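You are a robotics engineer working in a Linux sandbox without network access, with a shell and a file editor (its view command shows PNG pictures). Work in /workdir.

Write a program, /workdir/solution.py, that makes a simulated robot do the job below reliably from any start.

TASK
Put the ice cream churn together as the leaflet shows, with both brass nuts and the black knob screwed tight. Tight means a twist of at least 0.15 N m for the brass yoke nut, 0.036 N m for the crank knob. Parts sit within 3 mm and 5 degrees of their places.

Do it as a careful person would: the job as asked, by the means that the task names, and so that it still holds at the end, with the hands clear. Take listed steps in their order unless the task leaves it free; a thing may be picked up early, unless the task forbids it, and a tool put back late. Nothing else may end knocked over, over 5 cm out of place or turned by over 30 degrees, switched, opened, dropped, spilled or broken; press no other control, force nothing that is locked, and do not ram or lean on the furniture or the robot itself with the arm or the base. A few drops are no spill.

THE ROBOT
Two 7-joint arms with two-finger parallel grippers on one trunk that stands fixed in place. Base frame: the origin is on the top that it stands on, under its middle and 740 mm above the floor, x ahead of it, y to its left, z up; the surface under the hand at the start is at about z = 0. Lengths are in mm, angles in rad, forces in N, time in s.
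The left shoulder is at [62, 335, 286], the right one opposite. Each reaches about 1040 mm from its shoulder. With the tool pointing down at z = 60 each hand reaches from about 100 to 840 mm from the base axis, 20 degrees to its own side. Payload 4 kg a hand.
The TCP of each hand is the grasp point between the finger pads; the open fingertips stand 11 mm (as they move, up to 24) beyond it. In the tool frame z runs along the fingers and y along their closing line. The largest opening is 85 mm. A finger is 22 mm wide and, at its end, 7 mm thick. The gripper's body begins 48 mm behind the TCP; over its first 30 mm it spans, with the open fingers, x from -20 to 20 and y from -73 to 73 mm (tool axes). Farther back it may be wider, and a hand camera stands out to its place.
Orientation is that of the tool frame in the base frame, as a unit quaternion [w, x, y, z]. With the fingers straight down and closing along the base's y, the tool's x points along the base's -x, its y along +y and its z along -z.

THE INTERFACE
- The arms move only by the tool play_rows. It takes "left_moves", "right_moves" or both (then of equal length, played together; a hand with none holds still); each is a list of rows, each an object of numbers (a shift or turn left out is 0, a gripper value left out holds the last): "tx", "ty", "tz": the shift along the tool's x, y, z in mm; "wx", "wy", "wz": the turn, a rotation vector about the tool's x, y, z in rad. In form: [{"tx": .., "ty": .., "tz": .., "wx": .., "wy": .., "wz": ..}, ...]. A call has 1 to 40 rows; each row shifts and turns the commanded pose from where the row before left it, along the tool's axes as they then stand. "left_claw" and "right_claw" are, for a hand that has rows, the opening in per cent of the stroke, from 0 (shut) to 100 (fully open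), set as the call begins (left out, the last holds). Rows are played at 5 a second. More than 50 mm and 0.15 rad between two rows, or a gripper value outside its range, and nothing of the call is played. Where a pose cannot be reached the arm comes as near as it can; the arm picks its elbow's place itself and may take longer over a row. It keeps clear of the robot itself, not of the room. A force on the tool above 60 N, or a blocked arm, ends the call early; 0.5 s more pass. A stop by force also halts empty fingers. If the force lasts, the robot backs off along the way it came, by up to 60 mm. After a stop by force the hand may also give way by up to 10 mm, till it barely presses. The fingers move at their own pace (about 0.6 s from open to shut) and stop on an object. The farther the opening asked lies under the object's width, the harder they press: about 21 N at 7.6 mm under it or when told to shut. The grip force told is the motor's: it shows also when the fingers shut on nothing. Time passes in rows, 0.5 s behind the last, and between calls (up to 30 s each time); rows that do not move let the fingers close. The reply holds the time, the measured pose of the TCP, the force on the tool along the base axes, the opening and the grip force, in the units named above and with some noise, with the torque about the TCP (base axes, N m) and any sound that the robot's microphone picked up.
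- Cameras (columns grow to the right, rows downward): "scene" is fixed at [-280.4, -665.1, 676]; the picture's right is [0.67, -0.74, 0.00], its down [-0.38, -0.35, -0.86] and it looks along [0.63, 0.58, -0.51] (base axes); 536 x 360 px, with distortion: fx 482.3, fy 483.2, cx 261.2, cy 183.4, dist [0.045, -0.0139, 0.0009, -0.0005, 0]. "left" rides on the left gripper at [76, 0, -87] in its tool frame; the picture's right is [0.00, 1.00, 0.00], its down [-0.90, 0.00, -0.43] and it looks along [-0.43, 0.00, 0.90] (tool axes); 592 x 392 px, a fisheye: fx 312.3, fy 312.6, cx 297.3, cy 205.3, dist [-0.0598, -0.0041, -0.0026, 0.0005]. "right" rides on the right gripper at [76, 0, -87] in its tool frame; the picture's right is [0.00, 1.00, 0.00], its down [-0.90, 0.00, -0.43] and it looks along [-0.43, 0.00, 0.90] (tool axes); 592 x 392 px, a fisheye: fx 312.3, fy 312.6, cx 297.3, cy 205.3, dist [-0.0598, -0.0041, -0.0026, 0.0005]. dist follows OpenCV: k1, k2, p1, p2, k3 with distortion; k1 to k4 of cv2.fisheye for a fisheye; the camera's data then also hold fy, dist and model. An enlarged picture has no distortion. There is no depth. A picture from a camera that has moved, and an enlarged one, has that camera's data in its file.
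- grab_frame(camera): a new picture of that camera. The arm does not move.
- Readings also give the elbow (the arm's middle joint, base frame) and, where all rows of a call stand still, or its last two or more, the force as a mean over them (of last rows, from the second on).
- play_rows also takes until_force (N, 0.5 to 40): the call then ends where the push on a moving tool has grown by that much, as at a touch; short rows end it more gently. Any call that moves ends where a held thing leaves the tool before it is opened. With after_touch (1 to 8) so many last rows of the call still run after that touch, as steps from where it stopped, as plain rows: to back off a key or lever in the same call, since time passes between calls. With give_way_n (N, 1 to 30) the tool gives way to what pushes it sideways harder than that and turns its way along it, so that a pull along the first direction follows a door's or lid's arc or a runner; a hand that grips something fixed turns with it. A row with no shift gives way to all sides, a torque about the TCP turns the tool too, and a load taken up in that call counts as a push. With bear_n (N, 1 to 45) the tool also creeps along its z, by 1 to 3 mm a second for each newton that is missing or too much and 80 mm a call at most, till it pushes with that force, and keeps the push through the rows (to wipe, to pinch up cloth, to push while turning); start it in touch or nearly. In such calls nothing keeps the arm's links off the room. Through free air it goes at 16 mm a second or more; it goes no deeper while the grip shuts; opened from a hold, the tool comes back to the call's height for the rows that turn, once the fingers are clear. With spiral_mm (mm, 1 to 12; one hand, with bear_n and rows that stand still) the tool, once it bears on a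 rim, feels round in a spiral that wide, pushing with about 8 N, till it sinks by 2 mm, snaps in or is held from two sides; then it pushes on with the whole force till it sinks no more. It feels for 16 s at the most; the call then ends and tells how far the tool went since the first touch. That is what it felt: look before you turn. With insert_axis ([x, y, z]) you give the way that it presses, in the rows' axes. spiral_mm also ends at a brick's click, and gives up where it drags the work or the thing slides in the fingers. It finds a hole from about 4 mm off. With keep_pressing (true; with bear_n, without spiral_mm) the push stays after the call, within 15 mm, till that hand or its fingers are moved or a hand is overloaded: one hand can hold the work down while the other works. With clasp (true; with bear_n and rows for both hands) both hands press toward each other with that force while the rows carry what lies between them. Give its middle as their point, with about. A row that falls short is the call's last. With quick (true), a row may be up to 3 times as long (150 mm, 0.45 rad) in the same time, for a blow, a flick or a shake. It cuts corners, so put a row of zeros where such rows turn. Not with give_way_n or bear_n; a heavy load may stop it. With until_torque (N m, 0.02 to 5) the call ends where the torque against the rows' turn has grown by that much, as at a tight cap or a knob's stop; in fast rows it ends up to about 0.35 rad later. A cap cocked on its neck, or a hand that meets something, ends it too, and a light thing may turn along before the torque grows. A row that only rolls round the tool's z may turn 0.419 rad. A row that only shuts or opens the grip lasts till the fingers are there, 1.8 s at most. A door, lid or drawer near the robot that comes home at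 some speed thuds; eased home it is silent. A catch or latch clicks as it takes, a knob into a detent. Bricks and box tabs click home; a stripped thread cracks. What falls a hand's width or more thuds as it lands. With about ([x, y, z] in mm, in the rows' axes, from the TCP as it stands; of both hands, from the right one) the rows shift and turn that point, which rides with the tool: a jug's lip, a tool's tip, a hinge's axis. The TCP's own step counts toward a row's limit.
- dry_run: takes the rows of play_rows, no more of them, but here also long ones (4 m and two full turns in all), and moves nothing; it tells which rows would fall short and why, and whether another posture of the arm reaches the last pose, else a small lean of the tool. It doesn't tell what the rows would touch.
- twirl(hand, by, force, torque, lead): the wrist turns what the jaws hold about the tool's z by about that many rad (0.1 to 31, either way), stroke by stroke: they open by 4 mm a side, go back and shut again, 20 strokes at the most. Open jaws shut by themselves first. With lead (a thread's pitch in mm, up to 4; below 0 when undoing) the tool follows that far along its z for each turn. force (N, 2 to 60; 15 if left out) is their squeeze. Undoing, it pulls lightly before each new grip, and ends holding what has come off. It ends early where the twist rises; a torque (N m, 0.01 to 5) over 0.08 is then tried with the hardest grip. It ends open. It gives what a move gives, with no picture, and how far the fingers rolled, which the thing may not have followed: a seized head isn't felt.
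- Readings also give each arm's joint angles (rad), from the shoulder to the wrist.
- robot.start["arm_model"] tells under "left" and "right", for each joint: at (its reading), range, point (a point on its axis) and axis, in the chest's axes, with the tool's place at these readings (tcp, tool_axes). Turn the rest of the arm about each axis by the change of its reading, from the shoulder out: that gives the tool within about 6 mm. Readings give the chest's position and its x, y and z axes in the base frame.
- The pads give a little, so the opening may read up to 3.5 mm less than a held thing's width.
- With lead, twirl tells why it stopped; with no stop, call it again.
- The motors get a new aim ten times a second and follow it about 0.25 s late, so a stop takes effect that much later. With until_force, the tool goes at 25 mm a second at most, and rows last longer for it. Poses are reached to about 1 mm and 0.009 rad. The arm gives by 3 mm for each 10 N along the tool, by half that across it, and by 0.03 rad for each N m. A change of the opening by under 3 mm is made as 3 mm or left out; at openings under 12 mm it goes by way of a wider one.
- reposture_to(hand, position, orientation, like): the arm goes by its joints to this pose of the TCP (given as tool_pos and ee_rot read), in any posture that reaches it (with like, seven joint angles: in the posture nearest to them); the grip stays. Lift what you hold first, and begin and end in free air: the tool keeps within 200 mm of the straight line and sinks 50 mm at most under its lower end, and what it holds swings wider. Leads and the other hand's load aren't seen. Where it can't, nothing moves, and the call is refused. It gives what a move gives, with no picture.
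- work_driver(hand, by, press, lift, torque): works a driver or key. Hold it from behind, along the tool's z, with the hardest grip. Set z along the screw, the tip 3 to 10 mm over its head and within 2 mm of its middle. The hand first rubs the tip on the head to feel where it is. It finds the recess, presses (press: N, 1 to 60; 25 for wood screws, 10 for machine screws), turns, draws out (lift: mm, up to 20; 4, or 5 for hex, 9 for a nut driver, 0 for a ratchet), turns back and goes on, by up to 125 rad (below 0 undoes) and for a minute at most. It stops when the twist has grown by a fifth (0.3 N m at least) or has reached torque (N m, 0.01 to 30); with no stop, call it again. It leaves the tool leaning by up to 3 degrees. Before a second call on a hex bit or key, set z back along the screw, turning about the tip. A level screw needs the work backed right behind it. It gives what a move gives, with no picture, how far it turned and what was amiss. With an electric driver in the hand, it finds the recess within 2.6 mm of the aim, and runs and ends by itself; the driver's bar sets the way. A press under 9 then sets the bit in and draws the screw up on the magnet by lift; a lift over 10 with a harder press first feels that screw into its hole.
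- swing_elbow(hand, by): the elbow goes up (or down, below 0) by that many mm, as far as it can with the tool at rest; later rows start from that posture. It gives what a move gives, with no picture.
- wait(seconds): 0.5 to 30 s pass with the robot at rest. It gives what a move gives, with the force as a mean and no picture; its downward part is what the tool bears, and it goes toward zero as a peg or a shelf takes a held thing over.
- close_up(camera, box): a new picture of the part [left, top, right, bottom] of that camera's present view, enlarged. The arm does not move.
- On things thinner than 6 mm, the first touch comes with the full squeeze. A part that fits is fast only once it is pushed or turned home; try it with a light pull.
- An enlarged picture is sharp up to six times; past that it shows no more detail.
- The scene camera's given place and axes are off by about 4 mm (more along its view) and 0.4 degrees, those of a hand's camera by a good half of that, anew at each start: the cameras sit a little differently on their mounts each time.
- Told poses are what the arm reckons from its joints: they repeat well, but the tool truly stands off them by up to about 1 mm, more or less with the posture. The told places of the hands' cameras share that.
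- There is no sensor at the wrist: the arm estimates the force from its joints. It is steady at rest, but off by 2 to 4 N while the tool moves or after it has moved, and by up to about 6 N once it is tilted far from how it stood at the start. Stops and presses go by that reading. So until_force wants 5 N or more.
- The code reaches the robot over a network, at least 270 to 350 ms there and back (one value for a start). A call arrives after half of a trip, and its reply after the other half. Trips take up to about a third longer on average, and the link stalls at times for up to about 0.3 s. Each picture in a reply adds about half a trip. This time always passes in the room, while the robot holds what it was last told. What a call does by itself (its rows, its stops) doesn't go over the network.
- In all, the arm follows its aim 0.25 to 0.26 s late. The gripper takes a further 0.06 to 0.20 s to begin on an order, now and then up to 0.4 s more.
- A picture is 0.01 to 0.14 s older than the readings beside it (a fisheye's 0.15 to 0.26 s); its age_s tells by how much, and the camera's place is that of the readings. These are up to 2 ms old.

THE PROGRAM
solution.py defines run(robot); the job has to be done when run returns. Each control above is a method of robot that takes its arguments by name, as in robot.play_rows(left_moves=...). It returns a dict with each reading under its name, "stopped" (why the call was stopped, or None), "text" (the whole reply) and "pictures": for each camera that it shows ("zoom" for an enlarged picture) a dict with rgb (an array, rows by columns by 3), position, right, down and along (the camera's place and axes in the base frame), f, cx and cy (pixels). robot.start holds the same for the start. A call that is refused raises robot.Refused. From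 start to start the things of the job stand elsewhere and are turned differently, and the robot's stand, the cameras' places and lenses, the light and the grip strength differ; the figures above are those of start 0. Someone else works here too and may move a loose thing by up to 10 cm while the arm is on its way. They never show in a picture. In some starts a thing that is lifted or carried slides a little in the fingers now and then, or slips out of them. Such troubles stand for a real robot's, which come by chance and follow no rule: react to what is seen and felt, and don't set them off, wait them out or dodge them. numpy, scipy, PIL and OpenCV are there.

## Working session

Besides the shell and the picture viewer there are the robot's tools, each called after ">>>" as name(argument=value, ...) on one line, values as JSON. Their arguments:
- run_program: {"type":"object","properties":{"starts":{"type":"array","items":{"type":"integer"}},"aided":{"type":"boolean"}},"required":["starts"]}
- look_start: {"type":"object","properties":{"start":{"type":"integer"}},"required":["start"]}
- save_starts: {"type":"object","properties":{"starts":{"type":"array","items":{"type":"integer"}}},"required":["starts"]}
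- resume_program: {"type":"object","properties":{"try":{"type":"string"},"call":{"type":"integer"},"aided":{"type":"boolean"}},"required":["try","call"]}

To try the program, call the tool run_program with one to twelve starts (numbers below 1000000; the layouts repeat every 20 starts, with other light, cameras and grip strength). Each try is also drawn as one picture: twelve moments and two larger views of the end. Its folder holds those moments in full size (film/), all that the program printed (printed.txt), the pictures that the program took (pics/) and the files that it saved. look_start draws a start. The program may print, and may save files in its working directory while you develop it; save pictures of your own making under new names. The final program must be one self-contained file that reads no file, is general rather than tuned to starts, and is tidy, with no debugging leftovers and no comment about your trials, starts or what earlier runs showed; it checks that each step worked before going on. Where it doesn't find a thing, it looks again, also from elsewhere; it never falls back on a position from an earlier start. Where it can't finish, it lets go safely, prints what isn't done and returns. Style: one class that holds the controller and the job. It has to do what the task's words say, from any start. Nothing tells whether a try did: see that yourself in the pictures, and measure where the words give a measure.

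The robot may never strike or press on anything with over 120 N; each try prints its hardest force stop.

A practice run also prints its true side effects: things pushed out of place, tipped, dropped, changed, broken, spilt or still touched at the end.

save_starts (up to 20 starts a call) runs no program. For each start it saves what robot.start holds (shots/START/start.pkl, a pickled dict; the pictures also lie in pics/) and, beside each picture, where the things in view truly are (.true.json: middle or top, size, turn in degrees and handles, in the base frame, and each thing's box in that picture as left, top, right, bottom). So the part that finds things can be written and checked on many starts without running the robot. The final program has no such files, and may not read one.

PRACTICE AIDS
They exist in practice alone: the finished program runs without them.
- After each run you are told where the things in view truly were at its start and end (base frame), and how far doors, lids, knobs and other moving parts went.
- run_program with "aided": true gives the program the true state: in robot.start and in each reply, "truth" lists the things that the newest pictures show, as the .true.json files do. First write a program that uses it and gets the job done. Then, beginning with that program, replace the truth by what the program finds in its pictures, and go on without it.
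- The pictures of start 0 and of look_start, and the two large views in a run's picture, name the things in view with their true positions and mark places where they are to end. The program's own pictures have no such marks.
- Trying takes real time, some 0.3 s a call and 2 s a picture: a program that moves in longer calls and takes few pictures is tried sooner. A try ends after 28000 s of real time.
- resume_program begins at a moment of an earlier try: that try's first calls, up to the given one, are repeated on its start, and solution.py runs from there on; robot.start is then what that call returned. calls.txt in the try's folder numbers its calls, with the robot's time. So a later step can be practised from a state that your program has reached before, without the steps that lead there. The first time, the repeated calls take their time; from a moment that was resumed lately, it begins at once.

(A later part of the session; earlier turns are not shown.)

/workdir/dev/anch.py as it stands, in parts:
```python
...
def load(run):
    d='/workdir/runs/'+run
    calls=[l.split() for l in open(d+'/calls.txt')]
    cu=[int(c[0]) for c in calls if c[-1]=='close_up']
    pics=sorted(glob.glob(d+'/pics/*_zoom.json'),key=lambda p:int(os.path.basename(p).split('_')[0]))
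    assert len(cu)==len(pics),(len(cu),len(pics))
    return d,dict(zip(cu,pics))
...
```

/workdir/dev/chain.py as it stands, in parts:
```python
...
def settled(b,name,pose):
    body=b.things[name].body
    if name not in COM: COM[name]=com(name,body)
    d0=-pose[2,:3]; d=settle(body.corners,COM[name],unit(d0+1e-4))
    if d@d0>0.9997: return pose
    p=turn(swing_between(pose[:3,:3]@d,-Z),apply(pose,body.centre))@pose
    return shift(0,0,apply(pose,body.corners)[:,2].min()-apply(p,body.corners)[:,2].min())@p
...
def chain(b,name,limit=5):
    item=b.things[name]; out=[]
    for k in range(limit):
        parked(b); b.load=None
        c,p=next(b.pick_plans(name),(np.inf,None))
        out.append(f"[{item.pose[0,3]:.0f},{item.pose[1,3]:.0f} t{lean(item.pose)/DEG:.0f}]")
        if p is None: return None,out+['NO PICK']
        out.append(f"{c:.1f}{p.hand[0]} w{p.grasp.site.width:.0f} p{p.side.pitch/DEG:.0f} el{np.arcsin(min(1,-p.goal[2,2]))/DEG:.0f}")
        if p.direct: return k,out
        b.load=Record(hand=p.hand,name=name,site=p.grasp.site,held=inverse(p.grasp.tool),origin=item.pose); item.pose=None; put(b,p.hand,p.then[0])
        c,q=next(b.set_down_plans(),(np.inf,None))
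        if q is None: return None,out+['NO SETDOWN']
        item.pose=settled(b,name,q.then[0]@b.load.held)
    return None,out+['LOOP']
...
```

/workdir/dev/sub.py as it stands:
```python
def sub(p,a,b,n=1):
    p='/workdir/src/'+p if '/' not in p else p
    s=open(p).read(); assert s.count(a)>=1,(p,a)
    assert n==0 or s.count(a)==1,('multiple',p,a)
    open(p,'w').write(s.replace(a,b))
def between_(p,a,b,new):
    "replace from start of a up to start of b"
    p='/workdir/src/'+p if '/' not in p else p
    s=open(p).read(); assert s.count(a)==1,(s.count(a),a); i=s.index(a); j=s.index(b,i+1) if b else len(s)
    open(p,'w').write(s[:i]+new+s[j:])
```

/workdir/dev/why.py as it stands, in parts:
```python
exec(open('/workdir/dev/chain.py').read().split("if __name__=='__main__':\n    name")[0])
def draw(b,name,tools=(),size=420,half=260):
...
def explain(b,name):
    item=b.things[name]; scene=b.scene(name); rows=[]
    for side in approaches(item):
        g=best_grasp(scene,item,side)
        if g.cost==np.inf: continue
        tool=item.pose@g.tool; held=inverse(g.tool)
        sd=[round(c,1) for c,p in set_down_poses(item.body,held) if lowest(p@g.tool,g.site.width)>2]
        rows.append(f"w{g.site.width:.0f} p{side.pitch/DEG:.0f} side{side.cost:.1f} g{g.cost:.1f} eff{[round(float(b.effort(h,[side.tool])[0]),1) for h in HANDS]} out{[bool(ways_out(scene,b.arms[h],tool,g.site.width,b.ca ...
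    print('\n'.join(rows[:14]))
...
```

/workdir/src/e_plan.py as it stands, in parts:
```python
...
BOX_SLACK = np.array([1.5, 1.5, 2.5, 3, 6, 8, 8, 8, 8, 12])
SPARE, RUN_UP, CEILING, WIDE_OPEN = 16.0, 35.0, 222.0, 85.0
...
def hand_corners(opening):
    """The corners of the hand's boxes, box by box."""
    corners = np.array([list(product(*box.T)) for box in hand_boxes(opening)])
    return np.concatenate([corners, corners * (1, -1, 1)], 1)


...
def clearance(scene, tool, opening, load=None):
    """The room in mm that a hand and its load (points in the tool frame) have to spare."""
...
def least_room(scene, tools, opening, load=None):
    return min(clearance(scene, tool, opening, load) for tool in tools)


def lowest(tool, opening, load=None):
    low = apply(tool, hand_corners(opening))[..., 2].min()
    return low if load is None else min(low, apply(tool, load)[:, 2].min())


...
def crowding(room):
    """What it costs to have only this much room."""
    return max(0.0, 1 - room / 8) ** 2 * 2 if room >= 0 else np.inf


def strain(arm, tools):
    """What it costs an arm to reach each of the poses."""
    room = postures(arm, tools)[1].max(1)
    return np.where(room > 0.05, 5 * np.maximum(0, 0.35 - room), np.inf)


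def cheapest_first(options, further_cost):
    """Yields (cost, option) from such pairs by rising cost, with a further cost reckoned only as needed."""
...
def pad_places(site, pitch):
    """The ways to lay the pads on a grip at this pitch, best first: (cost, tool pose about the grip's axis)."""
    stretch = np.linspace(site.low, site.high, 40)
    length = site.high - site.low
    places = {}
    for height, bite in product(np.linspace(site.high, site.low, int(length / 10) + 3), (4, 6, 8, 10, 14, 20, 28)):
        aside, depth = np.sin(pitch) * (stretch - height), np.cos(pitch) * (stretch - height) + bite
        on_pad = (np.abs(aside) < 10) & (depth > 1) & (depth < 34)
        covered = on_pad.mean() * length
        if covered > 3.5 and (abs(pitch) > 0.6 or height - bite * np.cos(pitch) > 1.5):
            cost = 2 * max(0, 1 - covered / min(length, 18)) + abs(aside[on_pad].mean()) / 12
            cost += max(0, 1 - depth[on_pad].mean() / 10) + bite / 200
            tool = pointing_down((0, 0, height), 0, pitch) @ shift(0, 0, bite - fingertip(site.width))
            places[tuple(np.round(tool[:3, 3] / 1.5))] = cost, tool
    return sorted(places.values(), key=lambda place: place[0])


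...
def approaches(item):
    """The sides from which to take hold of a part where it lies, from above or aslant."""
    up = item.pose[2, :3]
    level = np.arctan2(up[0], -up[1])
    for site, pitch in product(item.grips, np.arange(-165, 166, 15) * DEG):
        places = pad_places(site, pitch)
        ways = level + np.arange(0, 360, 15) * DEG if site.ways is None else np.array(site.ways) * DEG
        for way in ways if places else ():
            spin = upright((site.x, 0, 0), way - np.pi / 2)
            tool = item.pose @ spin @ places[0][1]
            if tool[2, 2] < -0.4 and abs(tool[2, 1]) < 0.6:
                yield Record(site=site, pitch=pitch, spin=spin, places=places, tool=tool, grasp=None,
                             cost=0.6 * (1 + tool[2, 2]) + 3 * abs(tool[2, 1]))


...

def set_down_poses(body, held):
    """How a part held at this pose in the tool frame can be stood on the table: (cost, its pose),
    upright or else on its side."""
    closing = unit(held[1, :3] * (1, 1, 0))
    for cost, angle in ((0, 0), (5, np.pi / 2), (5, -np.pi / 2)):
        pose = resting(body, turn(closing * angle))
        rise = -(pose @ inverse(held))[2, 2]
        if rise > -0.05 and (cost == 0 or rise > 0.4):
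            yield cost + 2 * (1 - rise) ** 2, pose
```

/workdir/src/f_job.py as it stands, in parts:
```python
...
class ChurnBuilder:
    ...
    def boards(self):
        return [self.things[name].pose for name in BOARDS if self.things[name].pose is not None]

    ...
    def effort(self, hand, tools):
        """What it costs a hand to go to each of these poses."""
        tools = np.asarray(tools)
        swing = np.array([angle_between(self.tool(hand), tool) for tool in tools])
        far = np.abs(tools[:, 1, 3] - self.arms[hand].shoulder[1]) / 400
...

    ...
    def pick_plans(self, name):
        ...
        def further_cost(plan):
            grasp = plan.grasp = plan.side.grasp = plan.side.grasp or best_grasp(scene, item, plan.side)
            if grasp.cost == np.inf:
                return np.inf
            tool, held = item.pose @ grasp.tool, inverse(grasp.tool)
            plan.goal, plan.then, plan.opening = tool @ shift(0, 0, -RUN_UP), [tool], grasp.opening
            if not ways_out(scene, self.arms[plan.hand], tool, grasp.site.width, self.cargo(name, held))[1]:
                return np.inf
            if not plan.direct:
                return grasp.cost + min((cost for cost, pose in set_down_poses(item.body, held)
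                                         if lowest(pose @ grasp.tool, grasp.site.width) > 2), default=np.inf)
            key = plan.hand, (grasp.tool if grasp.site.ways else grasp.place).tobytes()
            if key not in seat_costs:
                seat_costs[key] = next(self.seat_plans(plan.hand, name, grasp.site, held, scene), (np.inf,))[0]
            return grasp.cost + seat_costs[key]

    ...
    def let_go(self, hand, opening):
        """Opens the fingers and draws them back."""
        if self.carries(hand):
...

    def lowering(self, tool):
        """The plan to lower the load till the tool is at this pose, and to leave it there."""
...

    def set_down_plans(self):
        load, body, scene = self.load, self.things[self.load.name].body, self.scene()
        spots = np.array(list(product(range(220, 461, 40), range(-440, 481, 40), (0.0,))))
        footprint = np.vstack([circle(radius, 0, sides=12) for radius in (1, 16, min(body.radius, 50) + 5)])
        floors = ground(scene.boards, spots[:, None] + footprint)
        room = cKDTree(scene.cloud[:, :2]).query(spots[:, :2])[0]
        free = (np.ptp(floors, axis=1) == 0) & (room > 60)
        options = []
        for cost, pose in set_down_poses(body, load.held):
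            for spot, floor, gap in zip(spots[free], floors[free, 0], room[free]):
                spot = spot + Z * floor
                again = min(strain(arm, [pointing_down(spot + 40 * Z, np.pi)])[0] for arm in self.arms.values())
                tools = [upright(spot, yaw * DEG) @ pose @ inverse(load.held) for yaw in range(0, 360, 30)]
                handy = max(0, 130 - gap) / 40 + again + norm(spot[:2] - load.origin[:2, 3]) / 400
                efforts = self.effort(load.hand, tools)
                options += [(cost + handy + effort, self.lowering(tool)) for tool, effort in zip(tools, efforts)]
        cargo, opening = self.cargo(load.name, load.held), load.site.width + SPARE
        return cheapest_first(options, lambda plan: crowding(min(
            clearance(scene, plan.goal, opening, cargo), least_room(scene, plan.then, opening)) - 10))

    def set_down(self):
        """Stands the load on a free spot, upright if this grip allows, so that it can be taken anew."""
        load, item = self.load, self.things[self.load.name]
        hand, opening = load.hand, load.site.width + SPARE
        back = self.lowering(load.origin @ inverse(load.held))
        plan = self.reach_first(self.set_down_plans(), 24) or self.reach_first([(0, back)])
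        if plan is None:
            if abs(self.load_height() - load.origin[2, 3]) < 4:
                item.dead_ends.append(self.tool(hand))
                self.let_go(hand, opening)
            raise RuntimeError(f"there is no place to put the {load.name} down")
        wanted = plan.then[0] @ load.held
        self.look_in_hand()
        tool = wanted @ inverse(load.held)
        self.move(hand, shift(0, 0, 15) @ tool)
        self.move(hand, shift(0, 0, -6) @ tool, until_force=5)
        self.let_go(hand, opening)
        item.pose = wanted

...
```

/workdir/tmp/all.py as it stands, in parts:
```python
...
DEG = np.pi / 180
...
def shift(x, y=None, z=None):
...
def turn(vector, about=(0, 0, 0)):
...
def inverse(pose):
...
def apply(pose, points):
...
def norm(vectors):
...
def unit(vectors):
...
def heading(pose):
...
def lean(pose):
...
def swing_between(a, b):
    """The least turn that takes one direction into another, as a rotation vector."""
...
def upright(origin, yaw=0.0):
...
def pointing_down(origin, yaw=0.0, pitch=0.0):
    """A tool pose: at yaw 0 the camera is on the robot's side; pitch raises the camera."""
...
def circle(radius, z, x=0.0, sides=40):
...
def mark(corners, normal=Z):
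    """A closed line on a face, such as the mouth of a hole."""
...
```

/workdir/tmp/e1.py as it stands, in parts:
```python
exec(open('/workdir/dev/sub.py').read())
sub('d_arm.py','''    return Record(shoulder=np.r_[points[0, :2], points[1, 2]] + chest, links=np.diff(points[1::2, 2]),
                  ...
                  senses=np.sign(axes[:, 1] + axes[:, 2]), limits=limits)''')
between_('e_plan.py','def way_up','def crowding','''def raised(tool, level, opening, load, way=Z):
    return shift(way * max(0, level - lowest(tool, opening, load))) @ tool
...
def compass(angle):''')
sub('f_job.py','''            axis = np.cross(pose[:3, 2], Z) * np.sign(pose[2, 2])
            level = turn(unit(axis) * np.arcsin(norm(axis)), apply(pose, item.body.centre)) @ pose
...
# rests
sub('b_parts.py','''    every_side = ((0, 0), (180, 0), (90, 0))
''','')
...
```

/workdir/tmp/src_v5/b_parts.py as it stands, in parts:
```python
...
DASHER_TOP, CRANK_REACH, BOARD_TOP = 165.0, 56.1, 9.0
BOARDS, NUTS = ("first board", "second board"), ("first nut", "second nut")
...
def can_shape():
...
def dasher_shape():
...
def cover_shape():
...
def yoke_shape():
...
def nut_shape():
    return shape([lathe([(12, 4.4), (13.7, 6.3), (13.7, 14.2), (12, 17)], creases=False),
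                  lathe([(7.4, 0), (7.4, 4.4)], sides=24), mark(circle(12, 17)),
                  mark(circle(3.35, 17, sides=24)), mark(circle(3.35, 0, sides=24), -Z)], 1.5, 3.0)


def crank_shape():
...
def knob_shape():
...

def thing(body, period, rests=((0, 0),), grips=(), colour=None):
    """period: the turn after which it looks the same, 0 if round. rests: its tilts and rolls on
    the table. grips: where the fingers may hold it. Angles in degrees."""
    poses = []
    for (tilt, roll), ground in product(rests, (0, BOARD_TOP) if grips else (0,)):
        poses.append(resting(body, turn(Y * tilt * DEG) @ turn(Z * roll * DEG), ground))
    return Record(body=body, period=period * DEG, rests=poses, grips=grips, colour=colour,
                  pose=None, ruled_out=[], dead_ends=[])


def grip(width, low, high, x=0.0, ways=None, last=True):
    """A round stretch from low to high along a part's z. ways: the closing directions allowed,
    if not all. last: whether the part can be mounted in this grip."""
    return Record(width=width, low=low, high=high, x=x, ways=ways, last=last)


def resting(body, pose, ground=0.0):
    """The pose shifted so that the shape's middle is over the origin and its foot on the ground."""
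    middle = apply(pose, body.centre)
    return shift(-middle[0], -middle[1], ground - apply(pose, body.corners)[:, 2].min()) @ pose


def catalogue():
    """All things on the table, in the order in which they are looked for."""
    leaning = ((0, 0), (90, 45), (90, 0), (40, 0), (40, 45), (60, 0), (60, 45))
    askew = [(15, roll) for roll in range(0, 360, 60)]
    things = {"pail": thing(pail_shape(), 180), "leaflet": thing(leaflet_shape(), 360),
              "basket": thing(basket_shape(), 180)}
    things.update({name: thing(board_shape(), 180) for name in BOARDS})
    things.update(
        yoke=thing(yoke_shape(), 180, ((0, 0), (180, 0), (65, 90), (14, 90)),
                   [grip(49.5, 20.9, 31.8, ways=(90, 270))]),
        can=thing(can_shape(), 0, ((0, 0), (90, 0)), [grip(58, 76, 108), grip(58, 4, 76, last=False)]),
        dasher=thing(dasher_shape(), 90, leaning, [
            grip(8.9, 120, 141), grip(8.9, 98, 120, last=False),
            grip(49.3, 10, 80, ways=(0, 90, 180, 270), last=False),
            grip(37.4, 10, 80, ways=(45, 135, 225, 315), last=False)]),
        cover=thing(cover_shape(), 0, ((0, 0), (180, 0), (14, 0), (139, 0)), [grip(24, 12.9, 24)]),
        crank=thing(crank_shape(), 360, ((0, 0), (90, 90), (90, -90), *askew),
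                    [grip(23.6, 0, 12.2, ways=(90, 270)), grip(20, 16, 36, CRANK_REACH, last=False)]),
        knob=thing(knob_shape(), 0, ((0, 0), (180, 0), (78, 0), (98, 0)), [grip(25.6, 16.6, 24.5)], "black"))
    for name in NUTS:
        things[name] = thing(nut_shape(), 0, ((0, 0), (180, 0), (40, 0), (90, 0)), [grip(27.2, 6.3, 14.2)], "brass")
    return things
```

View /workdir/tmp/last.png

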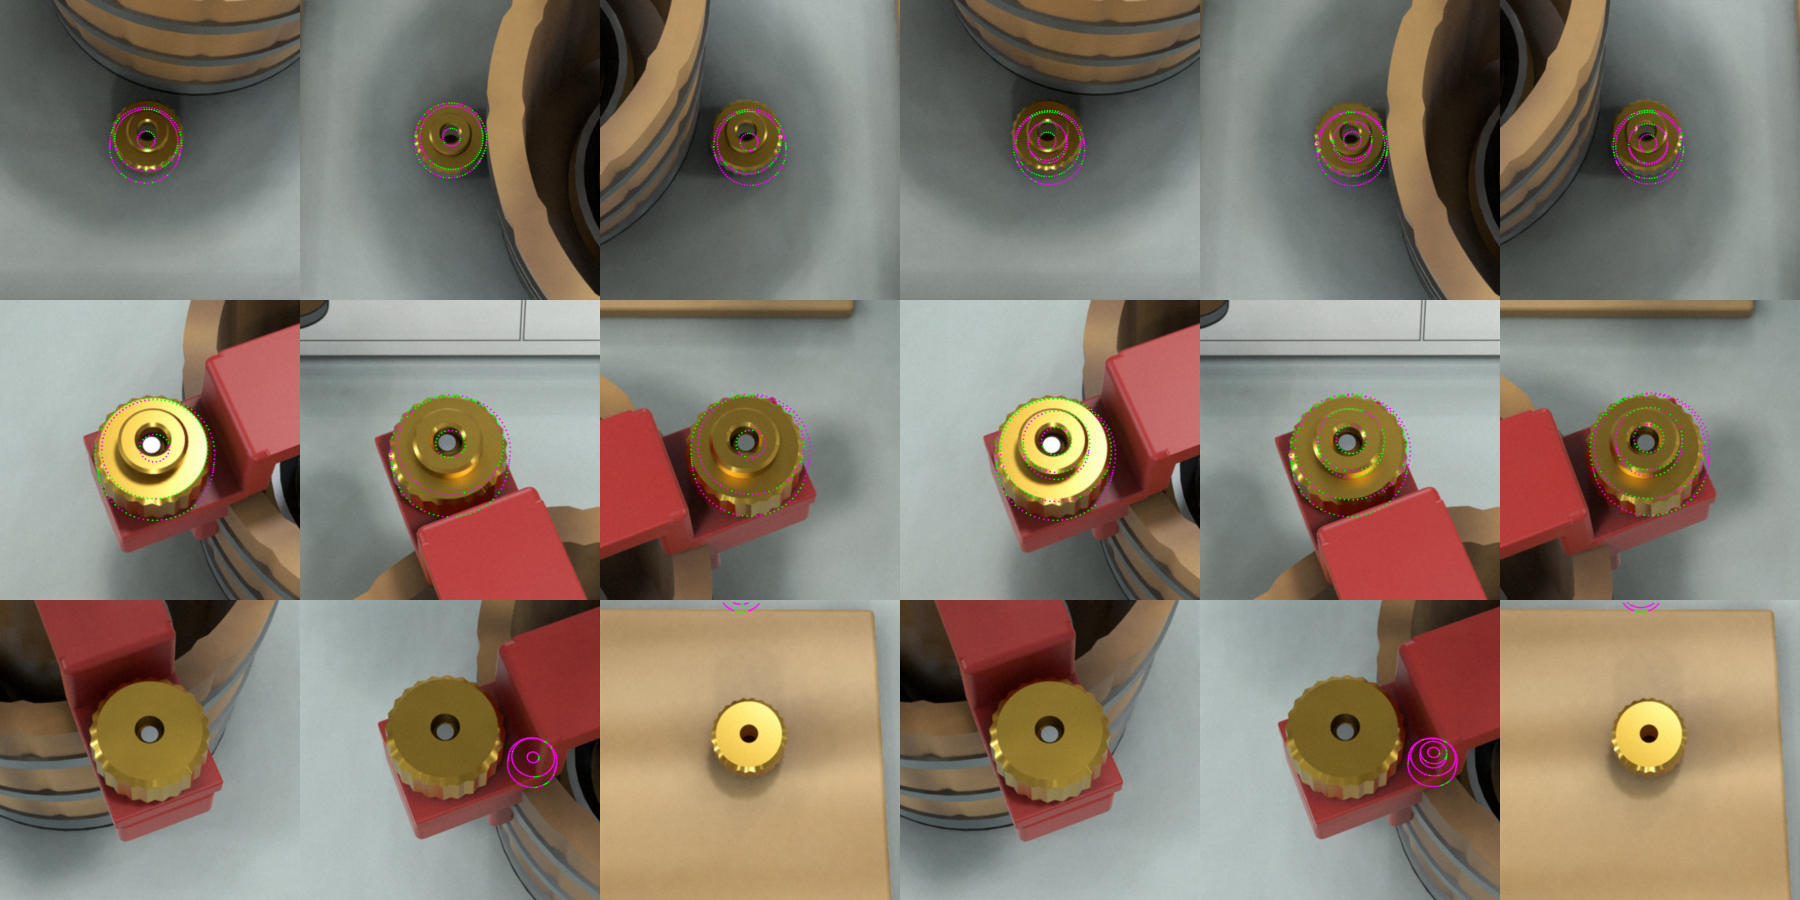

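```bash
cd /workdir; cat > tmp/ed.py <<'EOF'
exec(open('/workdir/dev/sub.py').read())
between_('b_parts.py','def grip(width','def resting(','''def grip(width, low, high, at=(0, 0, 0), crosswise=False, ways=None, last=False):
    """A stretch from low to high along a part's z, or crosswise along its x, through the point `at`.
    ways: the closing directions allowed, if not all. last: whether the part can be mounted in this grip."""
    return Record(width=width, low=low, high=high, axes=shift(at) @ turn(Y * crosswise * np.pi / 2),
                  ways=ways, last=last, crosswise=crosswise)


''')
between_('b_parts.py','    things.update(\n        yoke=','    return things','''    faces, flanks = (0, 180), (90, 270)
    things.update(
        yoke=thing(yoke_shape(), 180, ((0, 0), (180, 0), (60, 90), (14, 90)), [
            grip(49.5, 20.9, 31.8, ways=flanks, last=True), grip(49.5, 27, 31.8, ways=faces),
            grip(28, -55, 55, (0, 0, 23), True, flanks)]),
        can=thing(can_shape(), 0, ((0, 0), (90, 0)), [grip(58, 76, 108, last=True), grip(58, 4, 76)]),
        dasher=thing(dasher_shape(), 90, leaning, [
            grip(8.9, 120, 141, last=True), grip(8.9, 98, 120), grip(49.3, 10, 80, ways=(0, 90, 180, 270)),
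            grip(37.4, 10, 80, ways=(45, 135, 225, 315))]),
        cover=thing(cover_shape(), 0, ((0, 0), (180, 0), (14, 0), (139, 0)), [
            grip(24, 12.9, 24, last=True), grip(59, 5, 10), grip(24, -8, 8, (0, 0, 12), True, faces)]),
        crank=thing(crank_shape(), 360, ((0, 0), (85, 90), (85, -90), *askew), [
            grip(23.6, 0, 12.2, ways=flanks, last=True), grip(20, 16, 36, (CRANK_REACH, 0, 0)),
            grip(12.2, -7, 7, (0, 0, 6.1), True, faces), grip(6.9, 20, 38, (0, 0, 3.5), True, faces),
            grip(10.8, 20, 38, (0, 0, 3.5), True, flanks)]),
        knob=thing(knob_shape(), 0, ((0, 0), (180, 0), (78, 0), (98, 0)), [
            grip(25.6, 16.6, 24.5, last=True), grip(29, -4, 4, (0, 0, 14.5), True, faces)], "black"))
    for name in NUTS:
        things[name] = thing(nut_shape(), 0, ((0, 0), (180, 0), (45, 0), (90, 0)), [
            grip(27.2, 6.3, 14.2, last=True), grip(17, -5, 5, (0, 0, 8.5), True, faces)], "brass")
''')
sub('b_parts.py',"mark(circle(12, 17)),\n","mark(circle(12, 17)), mark(circle(12.6, 4.4), -Z),\n")
sub('e_plan.py',"(4, 6, 8, 10, 14, 20, 28)):","(1, 2.5, 4, 6, 8, 10, 14, 20, 28)):")
sub('e_plan.py',"    for height, bite in product(np.linspace(site.high, site.low, int(length / 10) + 3), (1,","    heights = np.linspace(site.high, site.low, int(length / 10) + 3)\n    for height, bite in product(heights, (1,")
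sub('e_plan.py',"(abs(pitch) > 0.6 or height","(abs(pitch) > 0.6 or site.crosswise or height")
between_('e_plan.py','    up = item.pose[2, :3]','            tool = item.pose @ spin','''    for site, pitch in product(item.grips, np.arange(-165, 181, 15) * DEG):
        up = (item.pose @ site.axes)[2, :3]
        places, level = pad_places(site, pitch), np.arctan2(up[0], -up[1])
        ways = level + np.arange(0, 360, 15) * DEG if site.ways is None else np.array(site.ways) * DEG
        for way in ways if places else ():
            spin = site.axes @ turn(Z * (way - np.pi / 2))
''')
between_('e_plan.py','def set_down_poses(',None,'''def set_down_poses(body, site, held, origin):
    """How a part held at this pose in the tool frame can be put on the table: (cost, its pose).
    Best upright or so nearly that it rights itself, else on its side, else as it lay at its origin."""
    closing = unit(held[1, :3] * (1, 1, 0))
    ways = [(4 + 5 * lean(origin) ** 2 * 0.6, upright(np.zeros(3), -heading(origin)) @ origin)]
    if not site.crosswise:
        ways += [(cost, turn(closing * side * angle * DEG))
                 for cost, angle in ((2, 15), (5, 90)) for side in (1, -1)] + [(0, np.eye(4))]
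    for cost, attitude in ways:
        pose = resting(body, attitude)
        tool = pose @ inverse(held)
        if tool[2, 2] < (0.05 if cost < 3 else -0.4) and lowest(tool, site.width) > 2:
            yield cost + 2 * (1 + tool[2, 2]) ** 2, pose


''')
sub('f_job.py','''                return grasp.cost + min((cost for cost, pose in set_down_poses(item.body, held)
                                         if lowest(pose @ grasp.tool, grasp.site.width) > 2), default=np.inf)''','''                ways = set_down_poses(item.body, grasp.site, held, item.pose)
                return grasp.cost + min((cost for cost, _ in ways), default=np.inf)''')
sub('f_job.py','set_down_poses(body, load.held)','set_down_poses(body, load.site, load.held, load.origin)')
EOF
python3 tmp/ed.py; sed -i 's/set_down_poses(item.body,held) if lowest(p@g.tool,g.site.width)>2/set_down_poses(item.body,g.site,held,item.pose)/' dev/why.py
(timeout 570 sh -c 'for p in crank cover yoke; do python3 dev/chain.py $p 30; done' > tmp/c1.txt 2>&1 &  timeout 570 sh -c 'for p in knob first_nut dasher can; do python3 dev/chain.py $p 20; done' > tmp/c2.txt 2>&1; wait); cut -c1-260 tmp/c1.txt tmp/c2.txt
```

```text
0 16 2 [398,-155 t153] 15.0r w20 p-135 el72 [434,-343 t85] 11.2r w20 p-45 el50 [433,-320 t0] 2.9r w24 p0 el90 6s
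4 7 2 [434,-16 t154] 18.8r w20 p-135 el59 [426,-355 t85] 10.8r w20 p45 el50 [393,-360 t0] 3.4r w24 p0 el90 5s
5 17 2 [453,-97 t151] 15.0r w20 p-120 el59 [462,-354 t85] 11.5r w20 p60 el65 [436,-374 t0] 3.5r w24 p0 el90 5s
12 13 2 [274,-145 t154] 16.0r w20 p150 el76 [447,-342 t85] 10.8r w20 p-45 el50 [487,-320 t0] 2.8r w24 p0 el90 5s
13 1 2 [405,-239 t85] 15.1r w20 p-105 el70 [391,-379 t85] 12.3r w20 p75 el80 [396,-374 t0] 3.3r w24 p0 el90 2s
16 11 2 [450,-242 t148] 14.9r w20 p-150 el88 [440,-388 t85] 10.8r w20 p-45 el50 [446,-384 t0] 3.4r w24 p0 el90 5s
26 3 2 [314,-89 t85] 15.2r w20 p-90 el85 [405,-351 t85] 10.8r w20 p-45 el50 [406,-384 t0] 3.7r w24 p0 el90 3s
crank {2: 7, 1: 17, 0: 6}
2 0 None [313,261 t180] 14.8l w59 p-135 el45 [346,230 t90] 14.6l w59 p-105 el75 [346,229 t90] 14.5l w59 p105 el75 [346,229 t90] 14.5l w59 p105 el75 [346,229 t90] 14.5l w59 p105 el75 LOOP 16s
8 3 2 [205,363 t139] 15.2l w59 p-75 el26 [378,348 t90] 11.9l w24 p-45 el45 [380,360 t0] 1.9l w24 p0 el90 7s
9 13 None [149,490 t180] 15.0l w59 p135 el45 [306,250 t90] 14.7l w59 p-135 el45 [307,250 t90] 14.7l w59 p-135 el45 [307,250 t90] 14.7l w59 p-135 el45 [307,250 t90] 14.7l w59 p-135 el45 LOOP 17s
14 13 None [252,376 t139] 16.0l w59 p-90 el39 [462,372 t90] 14.3l w59 p-90 el90 [463,372 t90] 14.3l w59 p-90 el90 [463,372 t90] 14.3l w59 p-90 el90 [463,372 t90] 14.3l w59 p-90 el90 LOOP 15s
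18 0 None [251,267 t139] 15.8r w59 p-120 el71 [352,237 t90] 14.4l w59 p-105 el75 [352,237 t90] 14.4l w59 p-105 el75 [352,237 t90] 14.4l w59 p-105 el75 [352,237 t90] 14.4l w59 p-105 el75 LOOP 15s
20 11 2 [175,318 t180] 14.8l w59 p-120 el30 [420,308 t90] 11.9l w24 p-45 el45 [420,320 t0] 1.6l w24 p0 el90 8s
24 17 None [544,416 t139] 14.7l w59 p-135 el86 [432,363 t90] 14.2l w59 p-90 el90 [432,363 t90] 14.2l w59 p-90 el90 [432,363 t90] 14.2l w59 p-90 el90 [432,363 t90] 14.2l w59 p-90 el90 LOOP 16s
25 0 None [297,211 t139] 15.7r w59 p-135 el86 [346,230 t90] 14.5l w59 p-105 el75 [346,230 t90] 14.5l w59 p-105 el75 [346,230 t90] 14.5l w59 p-105 el75 [346,230 t90] 14.5l w59 p-105 el75 LOOP 14s
26 7 2 [184,254 t180] 14.9l w59 p-135 el45 [420,252 t90] 13.8l w59 p-60 el49 [420,240 t0] 1.8l w24 p0 el90 8s
27 13 None [268,291 t139] 16.5l w59 p120 el60 [310,234 t90] 14.6l w59 p-105 el75 [310,233 t90] 14.6l w59 p-105 el75 [310,233 t90] 14.6l w59 p-105 el75 [310,233 t90] 14.6l w59 p-105 el75 LOOP 16s
cover {0: 14, None: 7, 1: 6, 2: 3}
2 16 None [402,-320 t180] 16.0r w50 p150 el60 [460,-320 t180] 16.0r w50 p150 el60 [460,-320 t180] 16.0r w50 p150 el60 [460,-320 t180] 16.0r w50 p150 el60 [460,-320 t180] 16.0r w50 p150 el60 LOOP 5s
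3 0 None [507,-393 t180] 16.1r w50 p150 el60 [460,-400 t180] 16.3r w50 p150 el60 [460,-440 t180] 16.3r w50 p-150 el60 [460,-400 t180] 16.2r w50 p-150 el60 [460,-400 t180] 16.2r w50 p-150 el60 LOOP 4s
4 16 None [461,-264 t180] 16.9r w50 p-150 el60 [460,-320 t180] 16.0r w50 p150 el60 [460,-320 t180] 16.0r w50 p150 el60 [460,-320 t180] 16.0r w50 p150 el60 [460,-320 t180] 16.0r w50 p150 el60 LOOP 4s
5 6 None [512,-414 t180] 16.2r w50 p150 el60 [460,-360 t180] 16.1r w50 p-150 el60 [460,-360 t180] 16.1r w50 p-150 el60 [460,-360 t180] 16.1r w50 p-150 el60 [460,-360 t180] 16.1r w50 p-150 el60 LOOP 4s
6 17 None [450,-267 t180] 16.3r w50 p150 el60 [460,-320 t180] 16.1r w50 p150 el60 [460,-320 t180] 16.1r w50 p150 el60 [460,-320 t180] 16.1r w50 p150 el60 [460,-320 t180] 16.1r w50 p150 el60 LOOP 5s
7 12 None [256,-369 t60] NO PICK 0s
8 16 None [460,-411 t180] 16.2r w50 p-150 el60 [460,-360 t180] 16.1r w50 p-150 el60 [460,-360 t180] 16.1r w50 p-150 el60 [460,-360 t180] 16.1r w50 p-150 el60 [460,-360 t180] 16.1r w50 p-150 el60 LOOP 5s
9 17 None [353,-131 t180] 16.6r w50 p150 el60 [420,-320 t180] 16.1r w50 p150 el60 [420,-320 t180] 16.1r w50 p150 el60 [420,-320 t180] 16.1r w50 p150 el60 [420,-320 t180] 16.1r w50 p150 el60 LOOP 4s
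10 7 None [515,-361 t180] 16.1r w50 p-150 el60 [460,-360 t180] 16.1r w50 p-150 el60 [460,-360 t180] 16.1r w50 p-150 el60 [460,-360 t180] 16.1r w50 p-150 el60 [460,-360 t180] 16.1r w50 p-150 el60 LOOP 5s
12 12 None [468,-245 t60] NO PICK 1s
13 0 None [444,-398 t180] 16.3r w50 p-150 el60 [420,-440 t180] 16.3r w50 p-150 el60 [420,-440 t180] 16.3r w50 p-150 el60 [420,-440 t180] 16.3r w50 p-150 el60 [420,-440 t180] 16.3r w50 p-150 el60 LOOP 4s
14 7 None [351,-375 t180] 16.2r w50 p150 el60 [420,-360 t180] 16.1r w50 p-150 el60 [420,-360 t180] 16.1r w50 p-150 el60 [420,-360 t180] 16.1r w50 p-150 el60 [420,-360 t180] 16.1r w50 p-150 el60 LOOP 4s
15 13 None [226,-345 t180] 16.1r w50 p135 el45 [420,-320 t180] 16.1r w50 p150 el60 [460,-320 t180] 16.0r w50 p150 el60 [460,-320 t180] 16.0r w50 p150 el60 [460,-320 t180] 16.0r w50 p150 el60 LOOP 5s
16 3 None [524,-226 t60] NO PICK 1s
17 7 None [375,-380 t60] NO PICK 0s
18 13 None [385,-332 t60] NO PICK 1s
19 16 None [306,-163 t60] NO PICK 1s
20 1 None [389,-409 t180] 16.3r w50 p150 el60 [420,-360 t180] 16.1r w50 p-150 el60 [420,-360 t180] 16.1r w50 p-150 el60 [420,-360 t180] 16.1r w50 p-150 el60 [420,-360 t180] 16.1r w50 p-150 el60 LOOP 5s
21 1 None [370,-368 t180] 16.1r w50 p150 el60 [420,-360 t180] 16.1r w50 p-150 el60 [420,-360 t180] 16.1r w50 p-150 el60 [420,-360 t180] 16.1r w50 p-150 el60 [420,-360 t180] 16.1r w50 p-150 el60 LOOP 5s
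22 7 None [537,-334 t180] 16.1r w50 p-150 el60 [460,-360 t180] 16.2r w50 p150 el60 [460,-360 t180] 16.2r w50 p150 el60 [460,-360 t180] 16.2r w50 p150 el60 [460,-360 t180] 16.2r w50 p150 el60 LOOP 4s
23 6 None [514,-272 t60] NO PICK 1s
24 6 None [486,-324 t60] NO PICK 1s
25 6 None [408,-507 t60] NO PICK 1s
27 16 None [389,-331 t180] 16.0r w50 p150 el60 [460,-320 t180] 16.1r w50 p150 el60 [460,-320 t180] 16.0r w50 p150 el60 [460,-320 t180] 16.0r w50 p150 el60 [460,-320 t180] 16.0r w50 p150 el60 LOOP 4s
28 16 None [479,-343 t180] 16.1r w50 p-150 el60 [460,-320 t180] 16.1r w50 p150 el60 [460,-320 t180] 16.0r w50 p150 el60 [460,-320 t180] 16.0r w50 p150 el60 [460,-320 t180] 16.0r w50 p150 el60 LOOP 5s
29 7 None [379,-368 t60] NO PICK 1s
yoke {0: 4, None: 26}
4 13 2 [225,-240 t76] 15.1r w26 p-120 el46 [274,-321 t76] 13.6l w26 p75 el89 [260,280 t0] 2.5r w26 p0 el90 3s
6 16 2 [157,-234 t76] 15.5r w26 p-120 el46 [274,-321 t76] 13.6l w26 p75 el89 [340,280 t0] 1.8l w26 p0 el90 3s
9 13 2 [143,-47 t76] 17.4l w26 p-105 el58 [220,-174 t76] 10.5r w26 p-45 el59 [260,-320 t0] 2.4l w26 p0 el90 2s
knob {0: 5, 1: 12, 2: 3}
4 12 None [226,-161 t44] NO PICK 0s
13 16 None [268,-244 t180] 16.8r w27 p150 el60 [260,-328 t90] 15.6r w27 p150 el30 [261,-328 t90] 15.6r w27 p150 el30 [261,-328 t90] 15.6r w27 p150 el30 [261,-328 t90] 15.6r w27 p150 el30 LOOP 7s
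15 1 None [312,-225 t180] 16.9r w27 p150 el60 [416,-367 t90] 14.4r w27 p-90 el90 [415,-367 t90] 14.3r w27 p90 el90 [415,-367 t90] 14.3r w27 p90 el90 [415,-367 t90] 14.3r w27 p90 el90 LOOP 5s
16 12 None [175,-177 t90] 15.2r w27 p-60 el60 [414,-366 t90] 14.3r w27 p90 el90 [414,-366 t90] 14.3r w27 p90 el90 [414,-366 t90] 14.3r w27 p90 el90 [414,-366 t90] 14.3r w27 p90 el90 LOOP 4s
17 11 None [388,348 t180] 16.7l w27 p150 el60 [338,288 t90] 14.9l w27 p-60 el60 [337,288 t90] 14.8l w27 p-75 el75 [334,286 t90] 14.6l w27 p75 el75 [334,286 t90] 14.6l w27 p75 el75 LOOP 6s
first nut {0: 15, None: 5}
dasher {1: 18, 0: 2}
9 0 None [488,261 t90] 13.3l w58 p90 el75 NO SETDOWN 6s
can {0: 7, 1: 12, None: 1}
```

```bash
cd /workdir; cat > tmp/ed.py <<'EOF'
exec(open('/workdir/dev/sub.py').read())
between_('b_parts.py','def thing(','def grip(','''def thing(body, period, rests=((0, 0),), grips=(), steady=0, colour=None):
    """period: the turn after which it looks the same, 0 if round. rests: its tilts and rolls on the table.
    grips: where the fingers may hold it. steady: the tilt from which it falls back upright. Angles in degrees."""
    poses = []
    for (tilt, roll), ground in product(rests, (0, BOARD_TOP) if grips else (0,)):
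        poses.append(resting(body, turn(Y * tilt * DEG) @ turn(Z * roll * DEG), ground))
    return Record(body=body, period=period * DEG, rests=poses, grips=grips, steady=steady * DEG, colour=colour,
                  pose=None, ruled_out=[], dead_ends=[])


''')
between_('b_parts.py','    things.update(\n        yoke=','    return things','''    things.update(
        yoke=thing(yoke_shape(), 180, ((0, 0), (180, 0), (60, 90), (14, 90)), [
            grip(49.5, 20.9, 31.8, ways=flanks, last=True), grip(28, -55, 55, (0, 0, 23), True, flanks),
            grip(7.6, 38, 50, (0, 0, 22.8), True, faces), grip(7.6, -50, -38, (0, 0, 22.8), True, faces)], 24),
        can=thing(can_shape(), 0, ((0, 0), (90, 0)), [grip(58, 76, 108, last=True), grip(58, 4, 76)]),
        dasher=thing(dasher_shape(), 90, leaning, [
            grip(8.9, 120, 141, last=True), grip(8.9, 98, 120), grip(49.3, 10, 80, ways=faces + flanks),
            grip(37.4, 10, 80, ways=(45, 135, 225, 315))]),
        cover=thing(cover_shape(), 0, ((0, 0), (180, 0), (14, 0), (139, 0)), [
            grip(24, 12.9, 24, last=True), grip(59, 5, 10), grip(24, -8, 8, (0, 0, 12), True, faces)], 50),
        crank=thing(crank_shape(), 360, ((0, 0), (85, 90), (85, -90), (153, 180), *askew), [
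            grip(23.6, 0, 12.2, ways=flanks, last=True), grip(20, 16, 36, (CRANK_REACH, 0, 0)),
            grip(12.2, -7, 7, (0, 0, 6.1), True, faces), grip(6.9, 20, 38, (0, 0, 3.5), True, faces),
            grip(10.8, 20, 38, (0, 0, 3.5), True, flanks)], 24),
        knob=thing(knob_shape(), 0, ((0, 0), (180, 0), (78, 0), (98, 0)), [
            grip(25.6, 16.6, 24.5, last=True), grip(29, -4, 4, (0, 0, 14.5), True, faces)], 12, "black"))
    for name in NUTS:
        things[name] = thing(nut_shape(), 0, ((0, 0), (180, 0), (45, 0), (90, 0)), [
            grip(27.2, 6.3, 14.2, last=True), grip(17, -5, 5, (0, 0, 8.5), True, faces)], 16, "brass")
''')
between_('e_plan.py','def set_down_poses(',None,'''def set_down_poses(item, site, held, origin):
    """How a part held at this pose in the tool frame can be let go of over the table: (cost, its pose).
    Best so that it ends upright, else nearer to that than at its origin, else only somewhere roomier."""
    axes = [side * unit(axis) for axis in held[:2, :3] * (1, 1, 0) if norm(axis) > 0.2 for side in (1, -1)]
    tilts = (item.steady / 2, item.steady, 76 * DEG, 90 * DEG, 105 * DEG, 135 * DEG)
    for attitude in (np.eye(4), origin, *(turn(axis * tilt) for axis, tilt in product(axes, tilts) if tilt)):
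        rise, tilt = -attitude[2, :3] @ held[2, :3], lean(attitude)
        if rise > -0.05:
            pose = resting(item.body, attitude)
            heights = apply(pose @ inverse(held), hand_corners(site.width + SPARE))[..., 2].min(1)
            drop = max(0, (BOX_SLACK - heights).max() + 2)
            cost = 2 * tilt / (item.steady + 0.01)
            if cost > 2:
                cost = 6 + tilt + apply(pose, item.body.centre)[2] / 30 + 6 * (tilt > lean(origin) - 0.4)
            if drop < 1 + item.body.radius * 0.5:
                yield cost + drop / 4 + 2 * (1 - rise) ** 2, shift(0, 0, drop) @ pose


''')
sub('f_job.py','set_down_poses(item.body, grasp.site','set_down_poses(item, grasp.site')
between_('f_job.py','    def set_down_plans(self):','    def set_down(self):','''    def set_down_plans(self):
        load, item, scene = self.load, self.things[self.load.name], self.scene()
        spots = np.array(list(product(range(220, 461, 40), range(-440, 481, 40), (0.0,))))
        footprint = np.vstack([circle(radius, 0, sides=12) for radius in (1, 16, min(item.body.radius, 50) + 5)])
        floors = ground(scene.boards, spots[:, None] + footprint)
        room = cKDTree(scene.cloud[:, :2]).query(spots[:, :2])[0]
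        free = (np.ptp(floors, axis=1) == 0) & (room > 60)
        spots, away = spots[free] + floors[free, :1] * Z, norm(spots[free, :2] - load.origin[:2, 3])
        next_time = [strain(arm, [pointing_down(spot + 40 * Z, np.pi) for spot in spots]) for arm in self.arms.values()]
        costs = np.maximum(0, 130 - room[free]) / 40 + np.min(next_time, axis=0) + away / 400
        options = []
        for cost, pose in sorted(set_down_poses(item, load.site, load.held, load.origin), key=lambda way: way[0])[:4]:
            stays = (away < 100) * (abs(lean(pose) - lean(load.origin)) < 0.4)
            for spot, further in zip(spots, costs + 3 * stays):
                tools = [upright(spot, yaw * DEG) @ pose @ inverse(load.held) for yaw in range(0, 360, 30)]
                efforts = self.effort(load.hand, tools)
                options += [(cost + further + effort, self.lowering(tool)) for tool, effort in zip(tools, efforts)]
        cargo, opening = self.cargo(load.name, load.held), load.site.width + SPARE
        return cheapest_first(options, lambda plan: crowding(min(
            clearance(scene, plan.goal, opening, cargo), least_room(scene, plan.then, opening)) - 10))

''')
sub('f_job.py','''        self.let_go(hand, opening)
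        item.pose = wanted
''','''        self.let_go(hand, opening)
        item.pose = wanted
        if lean(wanted) < item.steady + 0.01:
            item.pose = turn(swing_between(wanted[:3, 2], Z), apply(wanted, item.body.centre)) @ wanted
''')
EOF
python3 tmp/ed.py; sed -i 's/set_down_poses(item.body,g.site/set_down_poses(item,g.site/' dev/why.py
python3 - <<'EOF'
s=open('/workdir/dev/chain.py').read()
s=s.replace("item.pose=settled(b,name,q.then[0]@b.load.held)","w=q.then[0]@b.load.held; low=apply(w,item.body.corners)[:,2].min(); fl=ground(b.boards(),apply(w,item.body.centre)[None])[0]; out.append(f'>t{lean(w)/DEG:.0f} d{low-fl:.0f} el{np.arcsin(min(1,-q.goal[2,2]))/DEG:.0f}'); item.pose=settled(b,name,shift(0,0,fl-low)@w)")
open('/workdir/dev/chain.py','w').write(s)
EOF
(timeout 570 sh -c 'for p in crank cover yoke; do python3 dev/chain.py $p 24; done' > tmp/c1.txt 2>&1 &  timeout 570 sh -c 'for p in knob first_nut dasher can; do python3 dev/chain.py $p 20; done' > tmp/c2.txt 2>&1; wait); cut -c1-200 tmp/c1.txt tmp/c2.txt
```

```text
4 7 2 [434,-16 t154] 22.2r w20 p-135 el59 >t90 d0 el45 [426,-355 t85] 10.8r w20 p45 el50 >t0 d-0 el45 [393,-360 t0] 3.4r w24 p0 el90 5s
12 13 3 [274,-145 t154] 19.1r w11 p45 el71 >t105 d-0 el60 [420,-354 t154] 18.3r w20 p-120 el56 >t90 d-0 el60 [390,-377 t85] 10.8r w20 p60 el65 >t0 d-0 el30 [393,-320 t0] 3.1r w24 p0 el90 9s
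crank {1: 17, 0: 5, 2: 1, 3: 1}
2 0 2 [313,261 t180] 18.3l w59 p-135 el45 >t105 d0 el60 [348,240 t139] 13.8r w59 p-90 el39 >t50 d0 el50 [340,240 t0] 2.9l w24 p0 el90 9s
10 6 2 [172,280 t180] 18.5l w59 p-135 el45 >t135 d0 el90 [412,322 t139] 12.4l w59 p105 el54 >t50 d-0 el35 [220,160 t0] 3.2r w24 p0 el90 8s
20 11 2 [175,318 t180] 18.3l w59 p-120 el30 >t90 d0 el60 [420,308 t90] 10.4l w59 p60 el60 >t25 d0 el55 [420,320 t0] 1.6l w24 p0 el90 8s
cover {0: 13, 2: 3, 1: 8}
2 16 None [402,-320 t180] 19.8r w28 p-90 el90 >t135 d0 el45 [460,-320 t180] 19.8r w28 p-90 el90 >t135 d0 el45 [460,-320 t180] 19.8r w28 p-90 el90 >t135 d0 el45 [460,-320 t180] 19.8r w28 p-90 el90 >t13
3 0 None [507,-393 t180] 19.9r w28 p90 el90 >t135 d0 el45 [460,-400 t180] 20.2r w28 p-90 el90 >t135 d0 el45 [460,-400 t180] 20.2r w28 p-90 el90 >t135 d0 el45 [460,-400 t180] 20.2r w28 p-90 el90 >t135 
4 16 None [461,-264 t180] 20.0r w28 p-90 el90 >t135 d0 el45 [460,-360 t180] 20.1r w28 p-90 el90 >t135 d0 el45 [460,-360 t180] 20.1r w28 p-90 el90 >t135 d0 el45 [460,-360 t180] 20.1r w28 p-90 el90 >t13
5 6 None [512,-414 t180] 20.0r w28 p-90 el90 >t135 d0 el45 [460,-360 t180] 19.9r w28 p-90 el90 >t135 d0 el45 [460,-360 t180] 19.9r w28 p-90 el90 >t135 d0 el45 [460,-360 t180] 19.9r w28 p-90 el90 >t135
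6 17 None [450,-267 t180] 20.1r w28 p-90 el90 >t135 d0 el45 [460,-320 t180] 19.9r w28 p-90 el90 >t135 d0 el45 [460,-320 t180] 19.9r w28 p-90 el90 >t135 d0 el45 [460,-320 t180] 19.9r w28 p-90 el90 >t13
8 16 None [460,-411 t180] 20.0r w28 p90 el90 >t135 d0 el45 [460,-320 t180] 19.9r w28 p90 el90 >t135 d0 el45 [460,-320 t180] 19.9r w28 p90 el90 >t135 d0 el45 [460,-320 t180] 19.9r w28 p90 el90 >t135 d0
9 17 None [353,-131 t180] 20.6r w28 p75 el75 >t135 d0 el60 [460,-320 t180] 20.0r w28 p-90 el90 >t135 d0 el45 [460,-360 t180] 20.1r w28 p-90 el90 >t135 d0 el45 [460,-360 t180] 20.1r w28 p-90 el90 >t135
10 7 None [515,-361 t180] 19.8r w28 p90 el90 >t135 d0 el45 [460,-360 t180] 19.8r w28 p90 el90 >t135 d0 el45 [460,-360 t180] 19.8r w28 p90 el90 >t135 d0 el45 [460,-360 t180] 19.8r w28 p90 el90 >t135 d0
13 0 None [444,-398 t180] 20.1r w28 p90 el90 >t135 d0 el45 [460,-400 t180] 20.2r w28 p-90 el90 >t135 d0 el45 [460,-400 t180] 20.2r w28 p-90 el90 >t135 d0 el45 [460,-400 t180] 20.2r w28 p-90 el90 >t135
14 7 None [351,-375 t180] 20.5r w28 p75 el75 >t135 d0 el60 [420,-360 t180] 20.0r w28 p-90 el90 >t135 d0 el45 [420,-360 t180] 20.0r w28 p-90 el90 >t135 d0 el45 [420,-360 t180] 20.0r w28 p-90 el90 >t135
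15 13 None [226,-345 t180] 20.4r w28 p-120 el60 >t135 d0 el75 [420,-360 t180] 20.0r w28 p-90 el90 >t135 d0 el45 [420,-360 t180] 20.0r w28 p-90 el90 >t135 d0 el45 [420,-360 t180] 20.0r w28 p-90 el90 >t
20 1 None [389,-409 t180] 20.0r w28 p-90 el90 >t135 d0 el45 [420,-360 t180] 19.8r w28 p-90 el90 >t135 d0 el45 [420,-360 t180] 19.8r w28 p-90 el90 >t135 d0 el45 [420,-360 t180] 19.9r w28 p-90 el90 >t13
21 1 None [370,-368 t180] 20.1r w28 p75 el75 >t135 d0 el60 [420,-360 t180] 20.0r w28 p-90 el90 >t135 d0 el45 [420,-360 t180] 20.0r w28 p-90 el90 >t135 d0 el45 [420,-360 t180] 20.0r w28 p-90 el90 >t135
22 7 None [537,-334 t180] 19.9r w28 p90 el90 >t135 d0 el45 [460,-360 t180] 19.9r w28 p90 el90 >t135 d0 el45 [460,-360 t180] 19.9r w28 p-90 el90 >t135 d0 el45 [460,-360 t180] 19.8r w28 p-90 el90 >t135 
yoke {0: 3, None: 14, 1: 7}
9 13 2 [143,-47 t76] 25.9l w29 p-105 el76 >t76 d1 el76 [224,-174 t76] 10.2r w26 p-45 el59 >t0 d0 el45 [260,-320 t0] 2.4l w26 p0 el90 2s
11 7 None [268,-117 t180] 19.4r w26 p165 el75 >t135 d-0 el60 [300,-160 t180] 19.3r w26 p165 el75 >t135 d0 el60 [300,-200 t180] 19.3r w26 p165 el75 >t135 d0 el60 [300,-200 t180] 19.3r w26 p165 el75 >t1
knob {0: 5, 1: 13, 2: 1, None: 1}
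4 12 None [226,-161 t44] NO PICK 0s
15 1 2 [312,-225 t180] 19.6r w27 p165 el75 >t105 d0 el30 [416,-367 t90] 13.0r w27 p75 el75 >t16 d4 el31 [420,-360 t0] 2.0r w27 p0 el90 4s
17 11 None [388,348 t180] 19.0l w27 p180 el90 >t135 d0 el45 [340,280 t180] 19.4l w27 p165 el75 >t135 d0 el60 [340,280 t180] 19.4l w27 p165 el75 >t135 d0 el60 [340,280 t180] 19.4l w27 p165 el75 >t135 d
first nut {0: 15, None: 2, 1: 2, 2: 1}
9 0 2 [265,83 t90] 15.1l w9 p90 el60 >t90 d0 el90 [282,218 t90] 10.0l w37 p45 el45 >t0 d0 el45 [340,200 t0] 1.3l w9 p0 el90 6s
16 12 2 [388,159 t90] 13.9l w9 p-90 el60 >t90 d0 el90 [540,381 t90] 10.7l w37 p75 el75 >t0 d-0 el15 [420,-440 t0] 1.3r w9 p0 el90 8s
dasher {1: 16, 0: 2, 2: 2}
9 0 2 [488,261 t90] 13.0l w58 p60 el49 >t90 d0 el60 [318,-491 t90] 11.6l w58 p45 el45 >t0 d-0 el45 [300,-440 t0] 2.0r w58 p0 el90 13s
15 12 2 [352,306 t90] 13.4l w58 p90 el75 >t76 d0 el76 [512,376 t90] 11.1l w58 p-60 el60 >t0 d-0 el30 [300,280 t0] 2.4l w58 p-15 el75 10s
can {0: 7, 1: 11, 2: 2}
```

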